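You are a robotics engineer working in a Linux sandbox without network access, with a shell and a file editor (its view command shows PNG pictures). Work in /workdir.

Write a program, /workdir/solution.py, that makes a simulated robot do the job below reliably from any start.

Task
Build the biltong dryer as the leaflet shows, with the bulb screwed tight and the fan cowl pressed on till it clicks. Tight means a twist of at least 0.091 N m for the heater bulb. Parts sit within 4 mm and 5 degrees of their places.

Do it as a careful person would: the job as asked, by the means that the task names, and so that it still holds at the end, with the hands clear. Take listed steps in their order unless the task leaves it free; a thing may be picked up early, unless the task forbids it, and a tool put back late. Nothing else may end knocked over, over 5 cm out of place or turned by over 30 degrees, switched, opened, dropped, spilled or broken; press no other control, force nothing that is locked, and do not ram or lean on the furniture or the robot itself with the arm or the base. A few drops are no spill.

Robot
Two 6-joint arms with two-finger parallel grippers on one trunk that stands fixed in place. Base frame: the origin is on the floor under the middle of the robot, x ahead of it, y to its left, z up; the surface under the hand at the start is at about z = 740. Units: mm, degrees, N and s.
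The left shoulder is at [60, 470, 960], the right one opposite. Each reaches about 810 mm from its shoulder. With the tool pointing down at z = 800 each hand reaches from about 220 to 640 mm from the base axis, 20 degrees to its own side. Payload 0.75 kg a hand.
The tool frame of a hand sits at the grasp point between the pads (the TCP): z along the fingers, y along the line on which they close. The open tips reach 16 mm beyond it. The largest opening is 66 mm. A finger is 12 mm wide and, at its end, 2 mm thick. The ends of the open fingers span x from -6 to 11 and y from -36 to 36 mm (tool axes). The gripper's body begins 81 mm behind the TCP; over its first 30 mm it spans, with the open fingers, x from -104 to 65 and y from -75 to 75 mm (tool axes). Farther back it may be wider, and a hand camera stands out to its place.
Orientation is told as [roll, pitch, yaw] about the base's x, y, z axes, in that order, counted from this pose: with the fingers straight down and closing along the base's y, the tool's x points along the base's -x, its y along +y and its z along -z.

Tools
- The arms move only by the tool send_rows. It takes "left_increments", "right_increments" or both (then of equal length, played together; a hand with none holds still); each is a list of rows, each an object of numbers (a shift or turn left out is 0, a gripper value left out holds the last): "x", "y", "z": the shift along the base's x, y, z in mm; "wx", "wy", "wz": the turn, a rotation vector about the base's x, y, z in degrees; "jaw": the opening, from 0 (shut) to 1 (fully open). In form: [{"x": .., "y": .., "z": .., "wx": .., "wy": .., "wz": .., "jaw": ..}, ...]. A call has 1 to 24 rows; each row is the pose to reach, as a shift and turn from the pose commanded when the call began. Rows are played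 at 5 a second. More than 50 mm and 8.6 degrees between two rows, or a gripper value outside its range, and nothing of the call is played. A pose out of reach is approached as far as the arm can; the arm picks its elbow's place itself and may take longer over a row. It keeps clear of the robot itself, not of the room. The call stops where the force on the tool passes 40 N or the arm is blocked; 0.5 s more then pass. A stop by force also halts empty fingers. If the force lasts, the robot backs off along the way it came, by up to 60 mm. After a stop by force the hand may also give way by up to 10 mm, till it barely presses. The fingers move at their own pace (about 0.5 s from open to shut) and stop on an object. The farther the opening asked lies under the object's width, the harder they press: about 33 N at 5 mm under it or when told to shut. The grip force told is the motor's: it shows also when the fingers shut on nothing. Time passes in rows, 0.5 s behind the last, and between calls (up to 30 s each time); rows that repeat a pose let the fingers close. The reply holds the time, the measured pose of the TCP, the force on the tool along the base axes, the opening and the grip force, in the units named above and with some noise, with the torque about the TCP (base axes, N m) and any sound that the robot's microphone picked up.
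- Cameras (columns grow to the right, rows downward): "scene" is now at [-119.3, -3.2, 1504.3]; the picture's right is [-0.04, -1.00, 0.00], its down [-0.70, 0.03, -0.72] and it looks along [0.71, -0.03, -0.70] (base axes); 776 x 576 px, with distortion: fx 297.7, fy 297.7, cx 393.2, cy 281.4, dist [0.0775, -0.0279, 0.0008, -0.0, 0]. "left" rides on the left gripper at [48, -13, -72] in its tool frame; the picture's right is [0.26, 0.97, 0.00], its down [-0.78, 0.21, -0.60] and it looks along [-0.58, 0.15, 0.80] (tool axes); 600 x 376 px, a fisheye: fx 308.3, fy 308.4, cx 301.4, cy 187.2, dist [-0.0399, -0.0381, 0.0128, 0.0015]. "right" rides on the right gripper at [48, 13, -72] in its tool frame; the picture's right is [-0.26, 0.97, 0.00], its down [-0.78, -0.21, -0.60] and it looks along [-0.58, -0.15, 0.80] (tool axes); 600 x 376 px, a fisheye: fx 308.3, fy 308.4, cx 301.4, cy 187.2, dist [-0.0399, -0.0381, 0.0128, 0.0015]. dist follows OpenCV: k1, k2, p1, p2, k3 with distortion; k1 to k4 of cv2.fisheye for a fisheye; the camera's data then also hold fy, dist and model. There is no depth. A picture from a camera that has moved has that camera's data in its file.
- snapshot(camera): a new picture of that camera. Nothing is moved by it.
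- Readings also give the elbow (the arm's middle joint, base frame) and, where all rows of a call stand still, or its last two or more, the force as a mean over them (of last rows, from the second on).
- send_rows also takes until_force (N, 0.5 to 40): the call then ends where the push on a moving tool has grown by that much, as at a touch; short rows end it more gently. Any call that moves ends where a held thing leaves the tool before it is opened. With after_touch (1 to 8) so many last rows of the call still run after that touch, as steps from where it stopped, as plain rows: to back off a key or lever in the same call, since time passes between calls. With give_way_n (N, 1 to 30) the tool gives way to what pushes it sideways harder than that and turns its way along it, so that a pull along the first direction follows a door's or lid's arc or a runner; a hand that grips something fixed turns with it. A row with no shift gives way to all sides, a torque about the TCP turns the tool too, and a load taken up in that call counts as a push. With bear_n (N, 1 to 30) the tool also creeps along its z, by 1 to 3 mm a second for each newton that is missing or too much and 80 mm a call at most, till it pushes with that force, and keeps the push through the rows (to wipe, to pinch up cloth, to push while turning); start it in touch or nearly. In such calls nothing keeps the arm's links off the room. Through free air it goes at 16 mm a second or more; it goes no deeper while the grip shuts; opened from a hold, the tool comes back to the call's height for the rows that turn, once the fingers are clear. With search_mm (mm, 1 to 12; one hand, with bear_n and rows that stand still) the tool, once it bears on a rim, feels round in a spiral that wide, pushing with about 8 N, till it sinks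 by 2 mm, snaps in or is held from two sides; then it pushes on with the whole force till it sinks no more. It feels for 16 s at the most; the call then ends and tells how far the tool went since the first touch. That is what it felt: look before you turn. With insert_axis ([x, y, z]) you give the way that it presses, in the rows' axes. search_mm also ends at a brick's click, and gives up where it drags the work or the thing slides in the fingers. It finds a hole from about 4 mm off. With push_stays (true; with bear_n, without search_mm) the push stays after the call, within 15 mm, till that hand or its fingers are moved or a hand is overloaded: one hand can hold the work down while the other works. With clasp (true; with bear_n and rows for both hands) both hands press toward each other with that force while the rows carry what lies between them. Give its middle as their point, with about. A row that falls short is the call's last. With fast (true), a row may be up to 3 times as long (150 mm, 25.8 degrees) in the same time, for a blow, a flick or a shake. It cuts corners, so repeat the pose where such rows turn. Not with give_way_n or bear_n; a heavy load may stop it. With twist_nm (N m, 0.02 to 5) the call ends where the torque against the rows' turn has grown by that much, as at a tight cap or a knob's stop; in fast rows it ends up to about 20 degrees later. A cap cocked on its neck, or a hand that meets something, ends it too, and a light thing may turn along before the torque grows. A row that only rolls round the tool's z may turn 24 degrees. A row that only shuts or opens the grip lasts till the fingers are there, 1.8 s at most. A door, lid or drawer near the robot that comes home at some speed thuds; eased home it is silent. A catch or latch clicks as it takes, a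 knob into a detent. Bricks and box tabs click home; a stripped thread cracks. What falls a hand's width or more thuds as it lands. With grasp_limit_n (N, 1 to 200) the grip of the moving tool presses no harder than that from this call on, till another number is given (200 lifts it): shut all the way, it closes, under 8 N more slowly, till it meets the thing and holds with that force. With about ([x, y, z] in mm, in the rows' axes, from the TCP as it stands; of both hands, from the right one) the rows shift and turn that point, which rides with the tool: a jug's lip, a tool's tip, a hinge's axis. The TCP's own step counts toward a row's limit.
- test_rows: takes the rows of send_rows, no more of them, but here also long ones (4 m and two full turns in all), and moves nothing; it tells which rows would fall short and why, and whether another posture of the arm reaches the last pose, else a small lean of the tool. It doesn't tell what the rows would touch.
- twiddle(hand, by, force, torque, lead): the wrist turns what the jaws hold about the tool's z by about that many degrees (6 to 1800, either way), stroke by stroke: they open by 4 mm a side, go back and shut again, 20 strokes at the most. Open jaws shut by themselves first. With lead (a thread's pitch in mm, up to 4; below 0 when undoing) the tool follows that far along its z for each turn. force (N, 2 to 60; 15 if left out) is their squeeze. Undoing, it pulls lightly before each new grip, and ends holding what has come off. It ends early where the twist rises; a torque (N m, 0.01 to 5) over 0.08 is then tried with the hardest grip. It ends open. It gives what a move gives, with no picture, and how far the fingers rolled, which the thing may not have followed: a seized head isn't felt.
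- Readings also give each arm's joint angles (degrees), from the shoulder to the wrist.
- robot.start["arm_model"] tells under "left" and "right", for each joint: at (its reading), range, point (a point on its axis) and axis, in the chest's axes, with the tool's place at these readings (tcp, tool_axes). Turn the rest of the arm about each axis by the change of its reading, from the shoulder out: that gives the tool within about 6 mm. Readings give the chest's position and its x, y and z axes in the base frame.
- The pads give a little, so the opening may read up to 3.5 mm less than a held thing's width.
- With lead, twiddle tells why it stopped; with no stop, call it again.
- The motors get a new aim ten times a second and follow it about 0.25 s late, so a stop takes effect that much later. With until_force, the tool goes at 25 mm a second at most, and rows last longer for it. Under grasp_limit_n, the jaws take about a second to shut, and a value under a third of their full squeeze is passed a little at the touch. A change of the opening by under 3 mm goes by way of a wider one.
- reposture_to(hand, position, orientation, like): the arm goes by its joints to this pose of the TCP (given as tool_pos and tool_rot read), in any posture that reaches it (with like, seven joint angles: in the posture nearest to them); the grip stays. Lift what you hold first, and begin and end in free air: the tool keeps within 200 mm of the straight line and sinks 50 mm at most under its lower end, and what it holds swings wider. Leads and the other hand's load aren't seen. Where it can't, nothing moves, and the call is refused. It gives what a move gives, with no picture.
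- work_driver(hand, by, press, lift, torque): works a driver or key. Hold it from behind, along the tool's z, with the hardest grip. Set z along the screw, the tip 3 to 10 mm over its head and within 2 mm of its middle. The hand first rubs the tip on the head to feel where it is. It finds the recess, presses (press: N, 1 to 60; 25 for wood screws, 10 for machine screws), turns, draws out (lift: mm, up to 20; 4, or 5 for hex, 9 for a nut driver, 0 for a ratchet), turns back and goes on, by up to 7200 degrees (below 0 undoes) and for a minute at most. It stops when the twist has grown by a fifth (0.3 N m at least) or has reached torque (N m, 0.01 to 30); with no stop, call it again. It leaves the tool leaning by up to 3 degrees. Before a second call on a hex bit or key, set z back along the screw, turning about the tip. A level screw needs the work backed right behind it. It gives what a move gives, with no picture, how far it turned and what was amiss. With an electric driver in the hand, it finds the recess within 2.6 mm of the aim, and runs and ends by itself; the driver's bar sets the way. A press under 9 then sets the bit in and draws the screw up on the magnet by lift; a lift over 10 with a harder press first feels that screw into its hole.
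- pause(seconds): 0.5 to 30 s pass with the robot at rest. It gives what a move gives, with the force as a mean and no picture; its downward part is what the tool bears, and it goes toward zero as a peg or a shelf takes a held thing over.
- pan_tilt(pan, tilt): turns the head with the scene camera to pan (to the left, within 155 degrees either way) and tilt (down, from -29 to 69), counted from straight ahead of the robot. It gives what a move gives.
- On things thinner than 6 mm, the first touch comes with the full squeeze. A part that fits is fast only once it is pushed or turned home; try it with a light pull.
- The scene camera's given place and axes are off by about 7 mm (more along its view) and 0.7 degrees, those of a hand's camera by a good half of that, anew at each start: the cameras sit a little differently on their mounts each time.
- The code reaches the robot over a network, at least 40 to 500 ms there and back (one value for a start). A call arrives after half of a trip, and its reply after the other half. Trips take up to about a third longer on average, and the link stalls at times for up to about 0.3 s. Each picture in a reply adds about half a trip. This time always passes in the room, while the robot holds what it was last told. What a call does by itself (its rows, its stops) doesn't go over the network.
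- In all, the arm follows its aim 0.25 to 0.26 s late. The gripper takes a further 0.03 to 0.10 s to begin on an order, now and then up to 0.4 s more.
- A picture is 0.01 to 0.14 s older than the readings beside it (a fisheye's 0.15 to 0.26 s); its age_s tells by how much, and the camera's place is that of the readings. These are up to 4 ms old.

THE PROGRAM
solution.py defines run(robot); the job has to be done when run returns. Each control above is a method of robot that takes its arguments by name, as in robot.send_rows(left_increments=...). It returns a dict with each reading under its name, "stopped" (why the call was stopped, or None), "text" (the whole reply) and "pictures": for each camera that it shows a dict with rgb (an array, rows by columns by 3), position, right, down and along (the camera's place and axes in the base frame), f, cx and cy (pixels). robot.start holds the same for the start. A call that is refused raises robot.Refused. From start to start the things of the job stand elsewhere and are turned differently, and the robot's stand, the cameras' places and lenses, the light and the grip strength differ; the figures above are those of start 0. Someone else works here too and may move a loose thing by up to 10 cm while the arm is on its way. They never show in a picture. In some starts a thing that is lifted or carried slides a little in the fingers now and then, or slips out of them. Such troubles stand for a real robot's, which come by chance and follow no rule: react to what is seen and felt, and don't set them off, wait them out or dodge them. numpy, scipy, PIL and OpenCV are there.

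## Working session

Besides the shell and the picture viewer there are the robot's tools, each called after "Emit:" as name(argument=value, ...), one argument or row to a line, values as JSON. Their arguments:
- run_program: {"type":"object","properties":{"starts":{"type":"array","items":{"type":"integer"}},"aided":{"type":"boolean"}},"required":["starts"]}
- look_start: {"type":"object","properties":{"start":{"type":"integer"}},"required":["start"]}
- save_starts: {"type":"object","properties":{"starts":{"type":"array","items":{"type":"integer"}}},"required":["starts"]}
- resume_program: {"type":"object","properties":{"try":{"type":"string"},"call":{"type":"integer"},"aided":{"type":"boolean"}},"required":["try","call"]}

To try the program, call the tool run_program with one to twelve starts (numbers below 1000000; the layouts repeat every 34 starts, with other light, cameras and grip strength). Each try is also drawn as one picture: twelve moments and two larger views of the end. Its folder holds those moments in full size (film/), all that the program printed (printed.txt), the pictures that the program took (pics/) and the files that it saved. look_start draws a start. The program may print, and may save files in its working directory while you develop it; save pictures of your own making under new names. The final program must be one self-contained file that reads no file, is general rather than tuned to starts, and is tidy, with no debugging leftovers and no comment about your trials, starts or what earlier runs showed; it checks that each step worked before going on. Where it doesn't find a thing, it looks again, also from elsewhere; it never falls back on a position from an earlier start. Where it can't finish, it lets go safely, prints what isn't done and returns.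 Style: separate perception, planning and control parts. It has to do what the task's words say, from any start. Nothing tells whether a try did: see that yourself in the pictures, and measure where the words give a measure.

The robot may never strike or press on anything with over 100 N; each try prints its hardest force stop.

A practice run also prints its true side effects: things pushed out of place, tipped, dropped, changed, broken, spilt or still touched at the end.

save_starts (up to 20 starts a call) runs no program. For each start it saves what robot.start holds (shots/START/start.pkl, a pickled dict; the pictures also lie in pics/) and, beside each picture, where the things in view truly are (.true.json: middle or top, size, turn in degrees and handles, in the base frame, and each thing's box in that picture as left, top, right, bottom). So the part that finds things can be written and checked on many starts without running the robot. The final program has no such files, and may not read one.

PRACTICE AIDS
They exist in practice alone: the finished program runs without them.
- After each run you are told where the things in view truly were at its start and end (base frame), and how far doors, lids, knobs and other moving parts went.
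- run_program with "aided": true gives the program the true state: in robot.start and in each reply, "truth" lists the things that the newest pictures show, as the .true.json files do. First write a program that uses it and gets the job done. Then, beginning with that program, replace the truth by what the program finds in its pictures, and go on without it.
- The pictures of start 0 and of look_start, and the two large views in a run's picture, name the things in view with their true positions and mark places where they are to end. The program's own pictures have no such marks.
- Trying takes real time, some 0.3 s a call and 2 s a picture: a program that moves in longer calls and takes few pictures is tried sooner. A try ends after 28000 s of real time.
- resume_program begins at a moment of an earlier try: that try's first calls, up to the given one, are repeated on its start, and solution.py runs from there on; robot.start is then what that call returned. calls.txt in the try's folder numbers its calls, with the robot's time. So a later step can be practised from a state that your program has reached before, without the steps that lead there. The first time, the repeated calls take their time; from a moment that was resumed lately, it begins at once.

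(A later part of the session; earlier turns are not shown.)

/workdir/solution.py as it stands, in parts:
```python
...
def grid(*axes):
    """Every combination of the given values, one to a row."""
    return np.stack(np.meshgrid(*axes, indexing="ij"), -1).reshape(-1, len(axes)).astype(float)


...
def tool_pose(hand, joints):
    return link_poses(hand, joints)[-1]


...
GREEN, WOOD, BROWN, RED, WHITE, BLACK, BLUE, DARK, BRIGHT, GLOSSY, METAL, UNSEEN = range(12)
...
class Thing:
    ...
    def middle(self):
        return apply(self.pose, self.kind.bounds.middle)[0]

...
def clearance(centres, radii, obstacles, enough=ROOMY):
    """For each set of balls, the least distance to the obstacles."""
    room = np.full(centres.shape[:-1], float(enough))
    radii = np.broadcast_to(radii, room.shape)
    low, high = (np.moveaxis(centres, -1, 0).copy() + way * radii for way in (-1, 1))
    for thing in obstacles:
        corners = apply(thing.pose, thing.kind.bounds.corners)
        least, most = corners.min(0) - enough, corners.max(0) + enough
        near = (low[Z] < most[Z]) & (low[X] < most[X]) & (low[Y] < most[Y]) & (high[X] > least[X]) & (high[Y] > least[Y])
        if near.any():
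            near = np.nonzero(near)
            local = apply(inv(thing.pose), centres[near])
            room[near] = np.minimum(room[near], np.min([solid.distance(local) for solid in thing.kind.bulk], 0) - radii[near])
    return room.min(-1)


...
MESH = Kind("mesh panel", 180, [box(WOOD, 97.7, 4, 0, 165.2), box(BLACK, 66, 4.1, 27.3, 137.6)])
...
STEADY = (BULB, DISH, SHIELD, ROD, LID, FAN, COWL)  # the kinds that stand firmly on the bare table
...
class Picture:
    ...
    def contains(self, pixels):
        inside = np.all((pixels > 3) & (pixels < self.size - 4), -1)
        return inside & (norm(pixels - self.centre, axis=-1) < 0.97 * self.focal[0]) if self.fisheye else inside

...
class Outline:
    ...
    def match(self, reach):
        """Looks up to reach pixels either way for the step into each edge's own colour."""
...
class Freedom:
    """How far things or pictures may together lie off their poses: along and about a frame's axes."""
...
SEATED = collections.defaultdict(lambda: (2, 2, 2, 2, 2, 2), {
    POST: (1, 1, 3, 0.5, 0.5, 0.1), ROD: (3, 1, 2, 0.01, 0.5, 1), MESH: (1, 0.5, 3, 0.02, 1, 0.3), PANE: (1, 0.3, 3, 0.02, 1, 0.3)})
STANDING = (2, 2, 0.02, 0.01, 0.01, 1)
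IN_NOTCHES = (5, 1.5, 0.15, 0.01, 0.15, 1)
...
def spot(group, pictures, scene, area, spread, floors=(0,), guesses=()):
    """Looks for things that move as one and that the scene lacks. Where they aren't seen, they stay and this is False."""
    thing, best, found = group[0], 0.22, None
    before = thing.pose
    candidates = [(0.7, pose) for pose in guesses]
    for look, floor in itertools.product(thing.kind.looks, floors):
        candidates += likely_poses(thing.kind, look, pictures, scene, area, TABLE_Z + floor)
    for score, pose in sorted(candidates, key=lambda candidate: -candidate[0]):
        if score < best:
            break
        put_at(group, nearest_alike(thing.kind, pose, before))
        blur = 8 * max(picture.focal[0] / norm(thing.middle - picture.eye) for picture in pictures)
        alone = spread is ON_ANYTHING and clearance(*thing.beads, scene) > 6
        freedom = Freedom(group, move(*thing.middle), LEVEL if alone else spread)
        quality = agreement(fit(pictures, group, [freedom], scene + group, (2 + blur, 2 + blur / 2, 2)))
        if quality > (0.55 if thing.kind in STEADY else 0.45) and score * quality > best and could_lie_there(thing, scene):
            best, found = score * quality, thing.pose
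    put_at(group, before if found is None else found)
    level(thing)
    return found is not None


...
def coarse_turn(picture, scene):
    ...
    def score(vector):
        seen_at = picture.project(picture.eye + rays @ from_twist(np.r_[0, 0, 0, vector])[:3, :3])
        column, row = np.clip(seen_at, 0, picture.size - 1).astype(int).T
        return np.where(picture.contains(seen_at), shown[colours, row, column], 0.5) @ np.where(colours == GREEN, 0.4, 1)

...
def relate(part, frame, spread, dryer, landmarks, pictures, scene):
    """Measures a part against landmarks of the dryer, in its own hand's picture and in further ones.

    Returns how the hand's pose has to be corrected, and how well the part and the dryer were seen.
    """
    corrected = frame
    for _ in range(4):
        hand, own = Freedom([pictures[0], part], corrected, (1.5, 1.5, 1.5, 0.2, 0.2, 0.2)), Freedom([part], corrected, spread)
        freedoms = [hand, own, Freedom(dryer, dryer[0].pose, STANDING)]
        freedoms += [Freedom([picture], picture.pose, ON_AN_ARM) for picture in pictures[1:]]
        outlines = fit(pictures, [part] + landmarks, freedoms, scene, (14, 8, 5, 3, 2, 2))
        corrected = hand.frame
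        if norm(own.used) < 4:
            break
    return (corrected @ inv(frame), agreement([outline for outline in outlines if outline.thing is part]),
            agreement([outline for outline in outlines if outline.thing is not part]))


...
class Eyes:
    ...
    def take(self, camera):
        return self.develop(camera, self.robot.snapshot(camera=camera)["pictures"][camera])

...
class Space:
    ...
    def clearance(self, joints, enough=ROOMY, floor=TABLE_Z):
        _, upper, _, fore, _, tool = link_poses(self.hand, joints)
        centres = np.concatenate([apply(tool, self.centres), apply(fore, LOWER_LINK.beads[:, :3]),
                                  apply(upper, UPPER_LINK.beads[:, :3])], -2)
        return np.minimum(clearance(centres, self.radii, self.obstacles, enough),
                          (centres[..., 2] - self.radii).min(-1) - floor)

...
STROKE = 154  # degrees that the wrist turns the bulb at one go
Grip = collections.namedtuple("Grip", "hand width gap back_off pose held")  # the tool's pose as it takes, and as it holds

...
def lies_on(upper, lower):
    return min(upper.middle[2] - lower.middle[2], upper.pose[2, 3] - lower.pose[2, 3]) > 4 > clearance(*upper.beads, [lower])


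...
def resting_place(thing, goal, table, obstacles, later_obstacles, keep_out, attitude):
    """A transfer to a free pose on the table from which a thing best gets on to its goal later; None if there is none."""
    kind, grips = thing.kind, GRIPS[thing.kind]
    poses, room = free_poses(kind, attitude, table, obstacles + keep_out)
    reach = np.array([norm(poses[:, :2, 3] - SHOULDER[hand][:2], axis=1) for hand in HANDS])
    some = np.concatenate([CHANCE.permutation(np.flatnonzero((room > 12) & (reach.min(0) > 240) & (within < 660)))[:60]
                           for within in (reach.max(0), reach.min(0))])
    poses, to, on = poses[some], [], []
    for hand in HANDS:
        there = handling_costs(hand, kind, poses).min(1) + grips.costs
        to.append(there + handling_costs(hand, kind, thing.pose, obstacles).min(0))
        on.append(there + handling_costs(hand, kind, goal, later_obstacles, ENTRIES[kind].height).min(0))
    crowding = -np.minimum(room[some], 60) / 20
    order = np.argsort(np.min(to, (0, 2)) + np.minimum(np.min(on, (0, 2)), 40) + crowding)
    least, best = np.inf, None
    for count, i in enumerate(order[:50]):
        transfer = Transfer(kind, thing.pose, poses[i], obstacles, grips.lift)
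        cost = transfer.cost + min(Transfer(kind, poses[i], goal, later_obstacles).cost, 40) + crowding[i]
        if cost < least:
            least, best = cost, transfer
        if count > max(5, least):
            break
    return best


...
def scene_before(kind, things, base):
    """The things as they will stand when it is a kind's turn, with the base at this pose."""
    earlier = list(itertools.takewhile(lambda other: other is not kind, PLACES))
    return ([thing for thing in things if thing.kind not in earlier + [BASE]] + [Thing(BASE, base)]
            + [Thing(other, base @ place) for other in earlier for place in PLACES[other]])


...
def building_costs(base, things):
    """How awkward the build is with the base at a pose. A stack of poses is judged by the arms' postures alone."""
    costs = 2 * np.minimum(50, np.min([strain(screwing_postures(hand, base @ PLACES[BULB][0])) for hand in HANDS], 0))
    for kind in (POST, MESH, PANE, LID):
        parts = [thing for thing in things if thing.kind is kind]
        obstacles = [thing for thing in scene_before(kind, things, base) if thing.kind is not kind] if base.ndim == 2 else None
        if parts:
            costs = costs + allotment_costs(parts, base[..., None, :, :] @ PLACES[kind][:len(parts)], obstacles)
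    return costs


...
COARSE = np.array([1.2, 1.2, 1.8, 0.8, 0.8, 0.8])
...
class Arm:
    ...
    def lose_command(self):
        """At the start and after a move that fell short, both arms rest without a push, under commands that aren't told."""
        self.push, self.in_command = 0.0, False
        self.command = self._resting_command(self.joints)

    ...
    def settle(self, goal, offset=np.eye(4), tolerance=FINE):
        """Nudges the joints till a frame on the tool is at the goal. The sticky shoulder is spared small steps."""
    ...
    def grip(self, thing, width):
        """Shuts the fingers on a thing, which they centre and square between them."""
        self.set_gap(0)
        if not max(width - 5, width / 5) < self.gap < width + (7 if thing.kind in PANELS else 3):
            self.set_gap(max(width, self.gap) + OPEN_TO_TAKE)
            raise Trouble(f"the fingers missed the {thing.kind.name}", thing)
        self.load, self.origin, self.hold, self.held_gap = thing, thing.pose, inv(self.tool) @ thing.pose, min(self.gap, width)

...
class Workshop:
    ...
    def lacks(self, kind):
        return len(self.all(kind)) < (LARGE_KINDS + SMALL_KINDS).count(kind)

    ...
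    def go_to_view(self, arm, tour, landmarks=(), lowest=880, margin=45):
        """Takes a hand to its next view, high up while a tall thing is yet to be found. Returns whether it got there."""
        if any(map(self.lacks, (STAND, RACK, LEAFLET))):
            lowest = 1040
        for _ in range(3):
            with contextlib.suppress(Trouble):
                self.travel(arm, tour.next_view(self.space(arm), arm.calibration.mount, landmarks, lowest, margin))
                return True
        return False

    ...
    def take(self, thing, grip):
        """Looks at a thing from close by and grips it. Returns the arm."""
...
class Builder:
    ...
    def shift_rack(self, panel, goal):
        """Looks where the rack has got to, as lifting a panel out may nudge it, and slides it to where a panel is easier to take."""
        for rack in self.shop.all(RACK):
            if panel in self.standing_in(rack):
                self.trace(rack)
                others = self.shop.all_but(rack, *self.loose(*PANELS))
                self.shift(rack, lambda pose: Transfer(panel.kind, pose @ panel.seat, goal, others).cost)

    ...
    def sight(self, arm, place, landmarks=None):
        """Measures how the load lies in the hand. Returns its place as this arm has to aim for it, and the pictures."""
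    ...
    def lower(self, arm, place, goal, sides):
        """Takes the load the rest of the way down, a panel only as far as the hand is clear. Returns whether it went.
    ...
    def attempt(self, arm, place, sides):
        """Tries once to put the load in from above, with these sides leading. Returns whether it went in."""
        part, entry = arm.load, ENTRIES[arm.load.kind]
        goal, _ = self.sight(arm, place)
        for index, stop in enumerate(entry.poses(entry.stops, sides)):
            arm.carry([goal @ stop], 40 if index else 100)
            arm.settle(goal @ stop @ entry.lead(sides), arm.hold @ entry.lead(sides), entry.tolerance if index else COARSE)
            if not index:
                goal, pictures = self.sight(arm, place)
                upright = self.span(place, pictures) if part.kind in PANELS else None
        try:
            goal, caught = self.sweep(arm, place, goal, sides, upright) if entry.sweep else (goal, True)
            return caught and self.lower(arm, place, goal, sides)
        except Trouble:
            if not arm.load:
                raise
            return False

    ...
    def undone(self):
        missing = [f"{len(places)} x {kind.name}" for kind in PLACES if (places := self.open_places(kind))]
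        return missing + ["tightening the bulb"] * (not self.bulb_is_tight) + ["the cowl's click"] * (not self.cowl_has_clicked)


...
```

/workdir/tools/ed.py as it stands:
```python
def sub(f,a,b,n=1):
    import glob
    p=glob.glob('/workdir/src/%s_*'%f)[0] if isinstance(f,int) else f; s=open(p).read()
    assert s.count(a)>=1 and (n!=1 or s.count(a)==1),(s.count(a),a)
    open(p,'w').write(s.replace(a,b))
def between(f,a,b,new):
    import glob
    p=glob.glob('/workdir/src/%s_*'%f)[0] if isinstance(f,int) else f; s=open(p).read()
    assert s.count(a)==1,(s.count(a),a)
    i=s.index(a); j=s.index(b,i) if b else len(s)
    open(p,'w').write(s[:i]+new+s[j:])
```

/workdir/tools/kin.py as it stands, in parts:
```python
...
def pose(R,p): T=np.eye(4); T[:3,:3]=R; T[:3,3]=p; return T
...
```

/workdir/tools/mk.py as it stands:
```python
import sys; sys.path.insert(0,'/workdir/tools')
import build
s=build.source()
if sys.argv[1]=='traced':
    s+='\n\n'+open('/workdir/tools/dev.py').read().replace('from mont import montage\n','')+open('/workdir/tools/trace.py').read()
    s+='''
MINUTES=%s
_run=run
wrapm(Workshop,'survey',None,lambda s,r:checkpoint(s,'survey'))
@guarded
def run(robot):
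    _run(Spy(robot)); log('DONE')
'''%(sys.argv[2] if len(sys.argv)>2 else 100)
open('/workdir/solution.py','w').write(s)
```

```bash
cd /workdir; cp solution.py /tmp/w/before.py; cat > /tmp/w/t1/e.py <<'EOF'
exec(open('/workdir/tools/ed.py').read())
import glob,re
sub(4,'"""Looks for things that move as one and that the scene lacks. Where they aren\'t seen, they stay and this is False."""','"""Looks for things that move as one and that the scene lacks. If they aren\'t seen, they stay and this is False."""')
sub(5,'"""A transfer to a free pose on the table from which a thing best gets on to its goal later; None if there is none."""','"""A transfer to the free pose on the table from which a thing best gets on to its goal later, or None."""')
sub(5,"# the tool's pose as it takes, and as it holds","# the tool as it takes, and as it holds")
sub(6,'"""At the start and after a move that fell short, both arms rest without a push, under commands that aren\'t told."""','"""At the start and after a move that fell short, an arm rests without a push, under an untold command."""')
sub(7,'"""Takes a hand to its next view, high up while a tall thing is yet to be found. Returns whether it got there."""','"""Takes a hand to its next view, high up while a tall thing is lacking. Returns whether it got there."""')
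sub(7,'"""Looks where the rack has got to, as lifting a panel out may nudge it, and slides it to where a panel is easier to take."""','"""Looks where the rack is now, as taking a panel may nudge it, and slides it within better reach."""')
sub(4,'ROD: (3, 1, 2, 0.01, 0.5, 1), MESH','ROD: (3, 1, 2, 0.01, 0.5, 1),\n    MESH')
sub(2,'near = (low[Z] < most[Z]) & (low[X] < most[X]) & (low[Y] < most[Y]) & (high[X] > least[X]) & (high[Y] > least[Y])','near = ((low[Z] < most[Z]) & (low[X] < most[X]) & (low[Y] < most[Y])\n                & (high[X] > least[X]) & (high[Y] > least[Y]))')
sub(4,'''        if quality > (0.55 if thing.kind in STEADY else 0.45) and score''','''        needed = 0.55 if thing.kind in STEADY else 0.45
        if quality > needed and score''')
sub(4,'''        return np.where(picture.contains(seen_at), shown[colours, row, column], 0.5) @ np.where(colours == GREEN, 0.4, 1)''','''        matches = np.where(picture.contains(seen_at), shown[colours, row, column], 0.5)
        return matches @ np.where(colours == GREEN, 0.4, 1)''')
sub(4,'''hand, own = Freedom([pictures[0], part], corrected, (1.5, 1.5, 1.5, 0.2, 0.2, 0.2)), Freedom([part], corrected, spread)''','''hand = Freedom([pictures[0], part], corrected, (1.5, 1.5, 1.5, 0.2, 0.2, 0.2))
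        own = Freedom([part], corrected, spread)''')
sub(5,'''    return min(upper.middle[2] - lower.middle[2], upper.pose[2, 3] - lower.pose[2, 3]) > 4 > clearance(*upper.beads, [lower])''','''    higher = min(upper.middle[2] - lower.middle[2], upper.pose[2, 3] - lower.pose[2, 3])
    return higher > 4 > clearance(*upper.beads, [lower])''')
sub(5,'''        obstacles = [thing for thing in scene_before(kind, things, base) if thing.kind is not kind] if base.ndim == 2 else None''','''        obstacles = None
        if base.ndim == 2:
            obstacles = [thing for thing in scene_before(kind, things, base) if thing.kind is not kind]''')
sub(6,'''        self.load, self.origin, self.hold, self.held_gap = thing, thing.pose, inv(self.tool) @ thing.pose, min(self.gap, width)''','''        self.load, self.origin = thing, thing.pose
        self.hold, self.held_gap = inv(self.tool) @ thing.pose, min(self.gap, width)''')
sub(7,'''        return missing + ["tightening the bulb"] * (not self.bulb_is_tight) + ["the cowl's click"] * (not self.cowl_has_clicked)''','''        steps = {"tightening the bulb": self.bulb_is_tight, "the cowl's click": self.cowl_has_clicked}
        return missing + [step for step, done in steps.items() if not done]''')
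def wrap(l):
    st=[]; c=[]; q=None
    for i,ch in enumerate(l):
        if q:
            if ch==q: q=None
            continue
        if ch in '"\'': q=ch
        elif ch in '([{': st.append(i+1)
        elif ch in ')]}':
            if st: st.pop()
        elif ch==' ' and i<=120 and l[:i].strip():
            ind=st[-1] if st else None
            if ind is None: continue
            kind=0 if l[i+1:].startswith(('for ','if ')) else 1 if l[i-1]==',' else 2 if re.match(r'[+&@-] ',l[i+1:]) else None
            if kind is not None and ind+len(l)-i-1<=120: c.append((len(st),kind,abs(i-95),i,ind))
    if not c: return None
    *_,i,ind=min(c); return l[:i]+'\n'+' '*ind+l[i+1:]
for f in sorted(glob.glob('src/*.py')):
    L=open(f).read().split('\n')
    for k,l in enumerate(L):
        if len(l)>120:
            w=wrap(l); print(w or 'NOWRAP '+f+l); L[k]=w or l
    open(f,'w').write('\n'.join(L))
EOF
python /tmp/w/t1/e.py
```

```text
            room[near] = np.minimum(room[near],
                                    np.min([solid.distance(local) for solid in thing.kind.bulk], 0) - radii[near])
            (WOOD, -1.0, grid(np.linspace(-56, 56, 9), [-12, 12], [8])), (WOOD, -0.2,
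                                                                          grid([-76, -68, 68, 76], [0], [8]))])
             (BROWN, 0.25, grid([-62, -50, 50, 62], [-74], [12])), (BROWN, -0.25,
                                                                    grid([-80, -40, 0, 40, 80], [-100], [12]))],
                for weight, points in ((0.4, patch(390, 270, 0, 7)), (0.4, border(400, 280, 0)),
                                       (-0.7, border(450, 330, 0)))])
        offset = steps[2:-2][peak] + np.clip(0.25 * (before - after) / np.minimum(before - 2 * at + after, -1e-9),
                                             -0.5, 0.5)
    twins = [other for other in scene
             if other.kind is thing.kind and np.all(np.abs(other.middle - thing.middle) < (7, 7, 20))]
    fit(pictures, [probe, *landmarks_for(ROD, dryer)], freedoms, [probe if thing is rod else thing for thing in scene],
        (8, 5, 3, 2, 2))
    points = np.vstack([own] + [apply(thing.pose, thing.kind.bulk[0].corners)
                                for thing in dryer[:1] + landmarks_for(part.kind, dryer)])
NOWRAP src/5_planning.py                                     space.obstacles + hand_pieces(tool, WIDEST_GAP)[:2]) for tool in tool_pose(hand, joints)])
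        return sum((norm(tools[:, :3, 3] - tool[:3, 3], axis=1) < 25)
                   & (norm((tools - tool)[:, :3, :3], axis=(1, 2)) < 0.6)
    joints = joints_for(hand, np.stack([tools, tools @ move(z=-grips.back_offs[columns]),
                                        move(z=height or grips.lift) @ tools]))
            room = np.minimum(space.clearance(postures, 12, TABLE_Z - 12).min(0),
                              space.palm_room(postures[0], kind, pose))
            costs = costs.flat[cheapest] + carrying_costs(hand, pose @ grips.poses[rows, columns],
                                                          goal @ grips.poses[held_rows, columns])
        gap[:] = (apart - kind.bounds.half[:2] @ np.abs(own.transpose(0, 2, 1) @ axes)
                  - np.abs(sides.T @ axes).sum(1)).max(1)
    xs, ys = (at + offsets[np.abs(at + offsets - middle) < span]
              for at, middle, span in zip(base.middle, (500, 150), (300, 400)))
    tolls = np.where(room > min(5, room[start] - 1), 0.05 + 0.02 * np.maximum(0, 15 - room) + 0.1 * efforts @ touched,
                     np.inf)
        choices.append((cost + efforts @ in_way + squeeze + 0.04 * len(route) + turning + 2 * (end != start),
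                        route, in_way))
    for kg, link, along, bearers in ((0.65, upper, 208, 2), (0.47, fore, 180, 3), (0.64, wrist, 117, 6),
                                     (mass, tool, 25, 6)):
            reply = self.robot.reposture_to(hand=self.hand, position=self.command[:3, 3].tolist(),
                                            orientation=angles.tolist())
        reply = self.play([*self._commands(postures, 4 * (postures[2] - postures[0])),
                           self._resting_command(postures[-1])], gap)
            transfer = resting_place(part, goal, shop.table, others, scene_before(part.kind, others, base),
                                     list(keep_out), look.attitude)
                                  for some in itertools.combinations(near,
                                                                     count)), key=lambda pair: pair[0], default=(0, ()))
        swept = [piece for joints in joints_for(arm.hand, poses @ inv(arm.hold))
                 for piece in arm_pieces(arm.hand, joints, arm.gap)]
        correction, part_shown, dryer_shown = relate(part, arm.tool @ PINCH, IN_HAND, self.dryer,
                                                     landmarks, pictures, shop.things)
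            arm.settle(goal @ stop @ entry.lead(sides), arm.hold @ entry.lead(sides), entry.tolerance
                       if index else COARSE)
```

```bash
cd /workdir; cat > /tmp/w/t1/e.py <<'EOF'
exec(open('/workdir/tools/ed.py').read())
sub(2,''' (WOOD, -0.2,
                                                                          grid([-76''','''
            (WOOD, -0.2, grid([-76''')
sub(2,''' (BROWN, -0.25,
                                                                    grid([-80''','''
             (BROWN, -0.25, grid([-80''')
sub(3,'''        offset = steps[2:-2][peak] + np.clip(0.25 * (before - after) / np.minimum(before - 2 * at + after, -1e-9),
                                             -0.5, 0.5)''','''        bend = np.minimum(before - 2 * at + after, -1e-9)
        offset = steps[2:-2][peak] + np.clip(0.25 * (before - after) / bend, -0.5, 0.5)''')
sub(5,'''WIDEST_GAP)[:2]) for tool in tool_pose(hand, joints)])''','''WIDEST_GAP)[:2])
                          for tool in tool_pose(hand, joints)])''')
sub(5,'''    tolls = np.where(room > min(5, room[start] - 1), 0.05 + 0.02 * np.maximum(0, 15 - room) + 0.1 * efforts @ touched,
                     np.inf)
    tolls = tolls.reshape(len(xs), len(ys), -1)''','''    tolls = 0.05 + 0.02 * np.maximum(0, 15 - room) + 0.1 * efforts @ touched
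    tolls = np.where(room > min(5, room[start] - 1), tolls, np.inf).reshape(len(xs), len(ys), -1)''')
sub(7,'''(near,
                                                                     count)), key=''','''(near, count)),
                                 key=''')
sub(7,'''            arm.settle(goal @ stop @ entry.lead(sides), arm.hold @ entry.lead(sides), entry.tolerance
                       if index else COARSE)''','''            arm.settle(goal @ stop @ lead, arm.hold @ lead, entry.tolerance if index else COARSE)''')
sub(7,'''        goal, _ = self.sight(arm, place)
        for index''','''        goal, _ = self.sight(arm, place)
        lead = entry.lead(sides)
        for index''')
EOF
python /tmp/w/t1/e.py; grep -n "bend" src/3_vision.py; python tools/mk.py final; awk 'length($0)>120' solution.py; python - <<'EOF'
import ast,difflib
a,b=[ast.unparse(ast.parse(open(f).read())).split('\n') for f in ('/tmp/w/before.py','/workdir/solution.py')]
for l in difflib.unified_diff(a,b,n=0):
    if l[0] in '+' and '"""' not in l: print(l[:170])
EOF
python tools/dry.py 11 2>&1 | tail -3; python tools/mk.py traced 100; rm -rf /tmp/w/src_048; cp -r src /tmp/w/src_048; df -h /workdir | tail -1
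```

```text
66:        self.bend = np.asarray(data.get("dist", np.zeros(5)), float)
78:        powers = self.bend if self.fisheye else self.bend[[0, 1, 4]]
200:        bend = np.minimum(before - 2 * at + after, -1e-9)
201:        offset = steps[2:-2][peak] + np.clip(0.25 * (before - after) / bend, -0.5, 0.5)
+++ 

+        bend = np.minimum(before - 2 * at + after, -1e-09)
+        offset = steps[2:-2][peak] + np.clip(0.25 * (before - after) / bend, -0.5, 0.5)
+        needed = 0.55 if thing.kind in STEADY else 0.45
+        if quality > needed and score * quality > best and could_lie_there(thing, scene):
+        matches = np.where(picture.contains(seen_at), shown[colours, row, column], 0.5)
+        return matches @ np.where(colours == GREEN, 0.4, 1)
+        hand = Freedom([pictures[0], part], corrected, (1.5, 1.5, 1.5, 0.2, 0.2, 0.2))
+        own = Freedom([part], corrected, spread)
+    higher = min(upper.middle[2] - lower.middle[2], upper.pose[2, 3] - lower.pose[2, 3])
+    return higher > 4 > clearance(*upper.beads, [lower])
+        obstacles = None
+        if base.ndim == 2:
+            obstacles = [thing for thing in scene_before(kind, things, base) if thing.kind is not kind]
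+    tolls = 0.05 + 0.02 * np.maximum(0, 15 - room) + 0.1 * efforts @ touched
+    tolls = np.where(room > min(5, room[start] - 1), tolls, np.inf).reshape(len(xs), len(ys), -1)
+        self.load, self.origin = (thing, thing.pose)
+        self.hold, self.held_gap = (inv(self.tool) @ thing.pose, min(self.gap, width))
+        lead = entry.lead(sides)
+            arm.settle(goal @ stop @ lead, arm.hold @ lead, entry.tolerance if index else COARSE)
+        steps = {'tightening the bulb': self.bulb_is_tight, "the cowl's click": self.cowl_has_clicked}
+        return missing + [step for step, done in steps.items() if not done]
11 30s cowl>0 @363,160,179 bulbL0 dishL6 dishL13 shieR4 rakel143 rakel149 rakel155 postR4 postL4 postR2 postR3 meshL0 meshL1 paneL4 paneL7 rodL7 rodR8 rodR9 lidL0 fanR11 cowlL1
/dev/vda        252G   31G   52G  37% /
```

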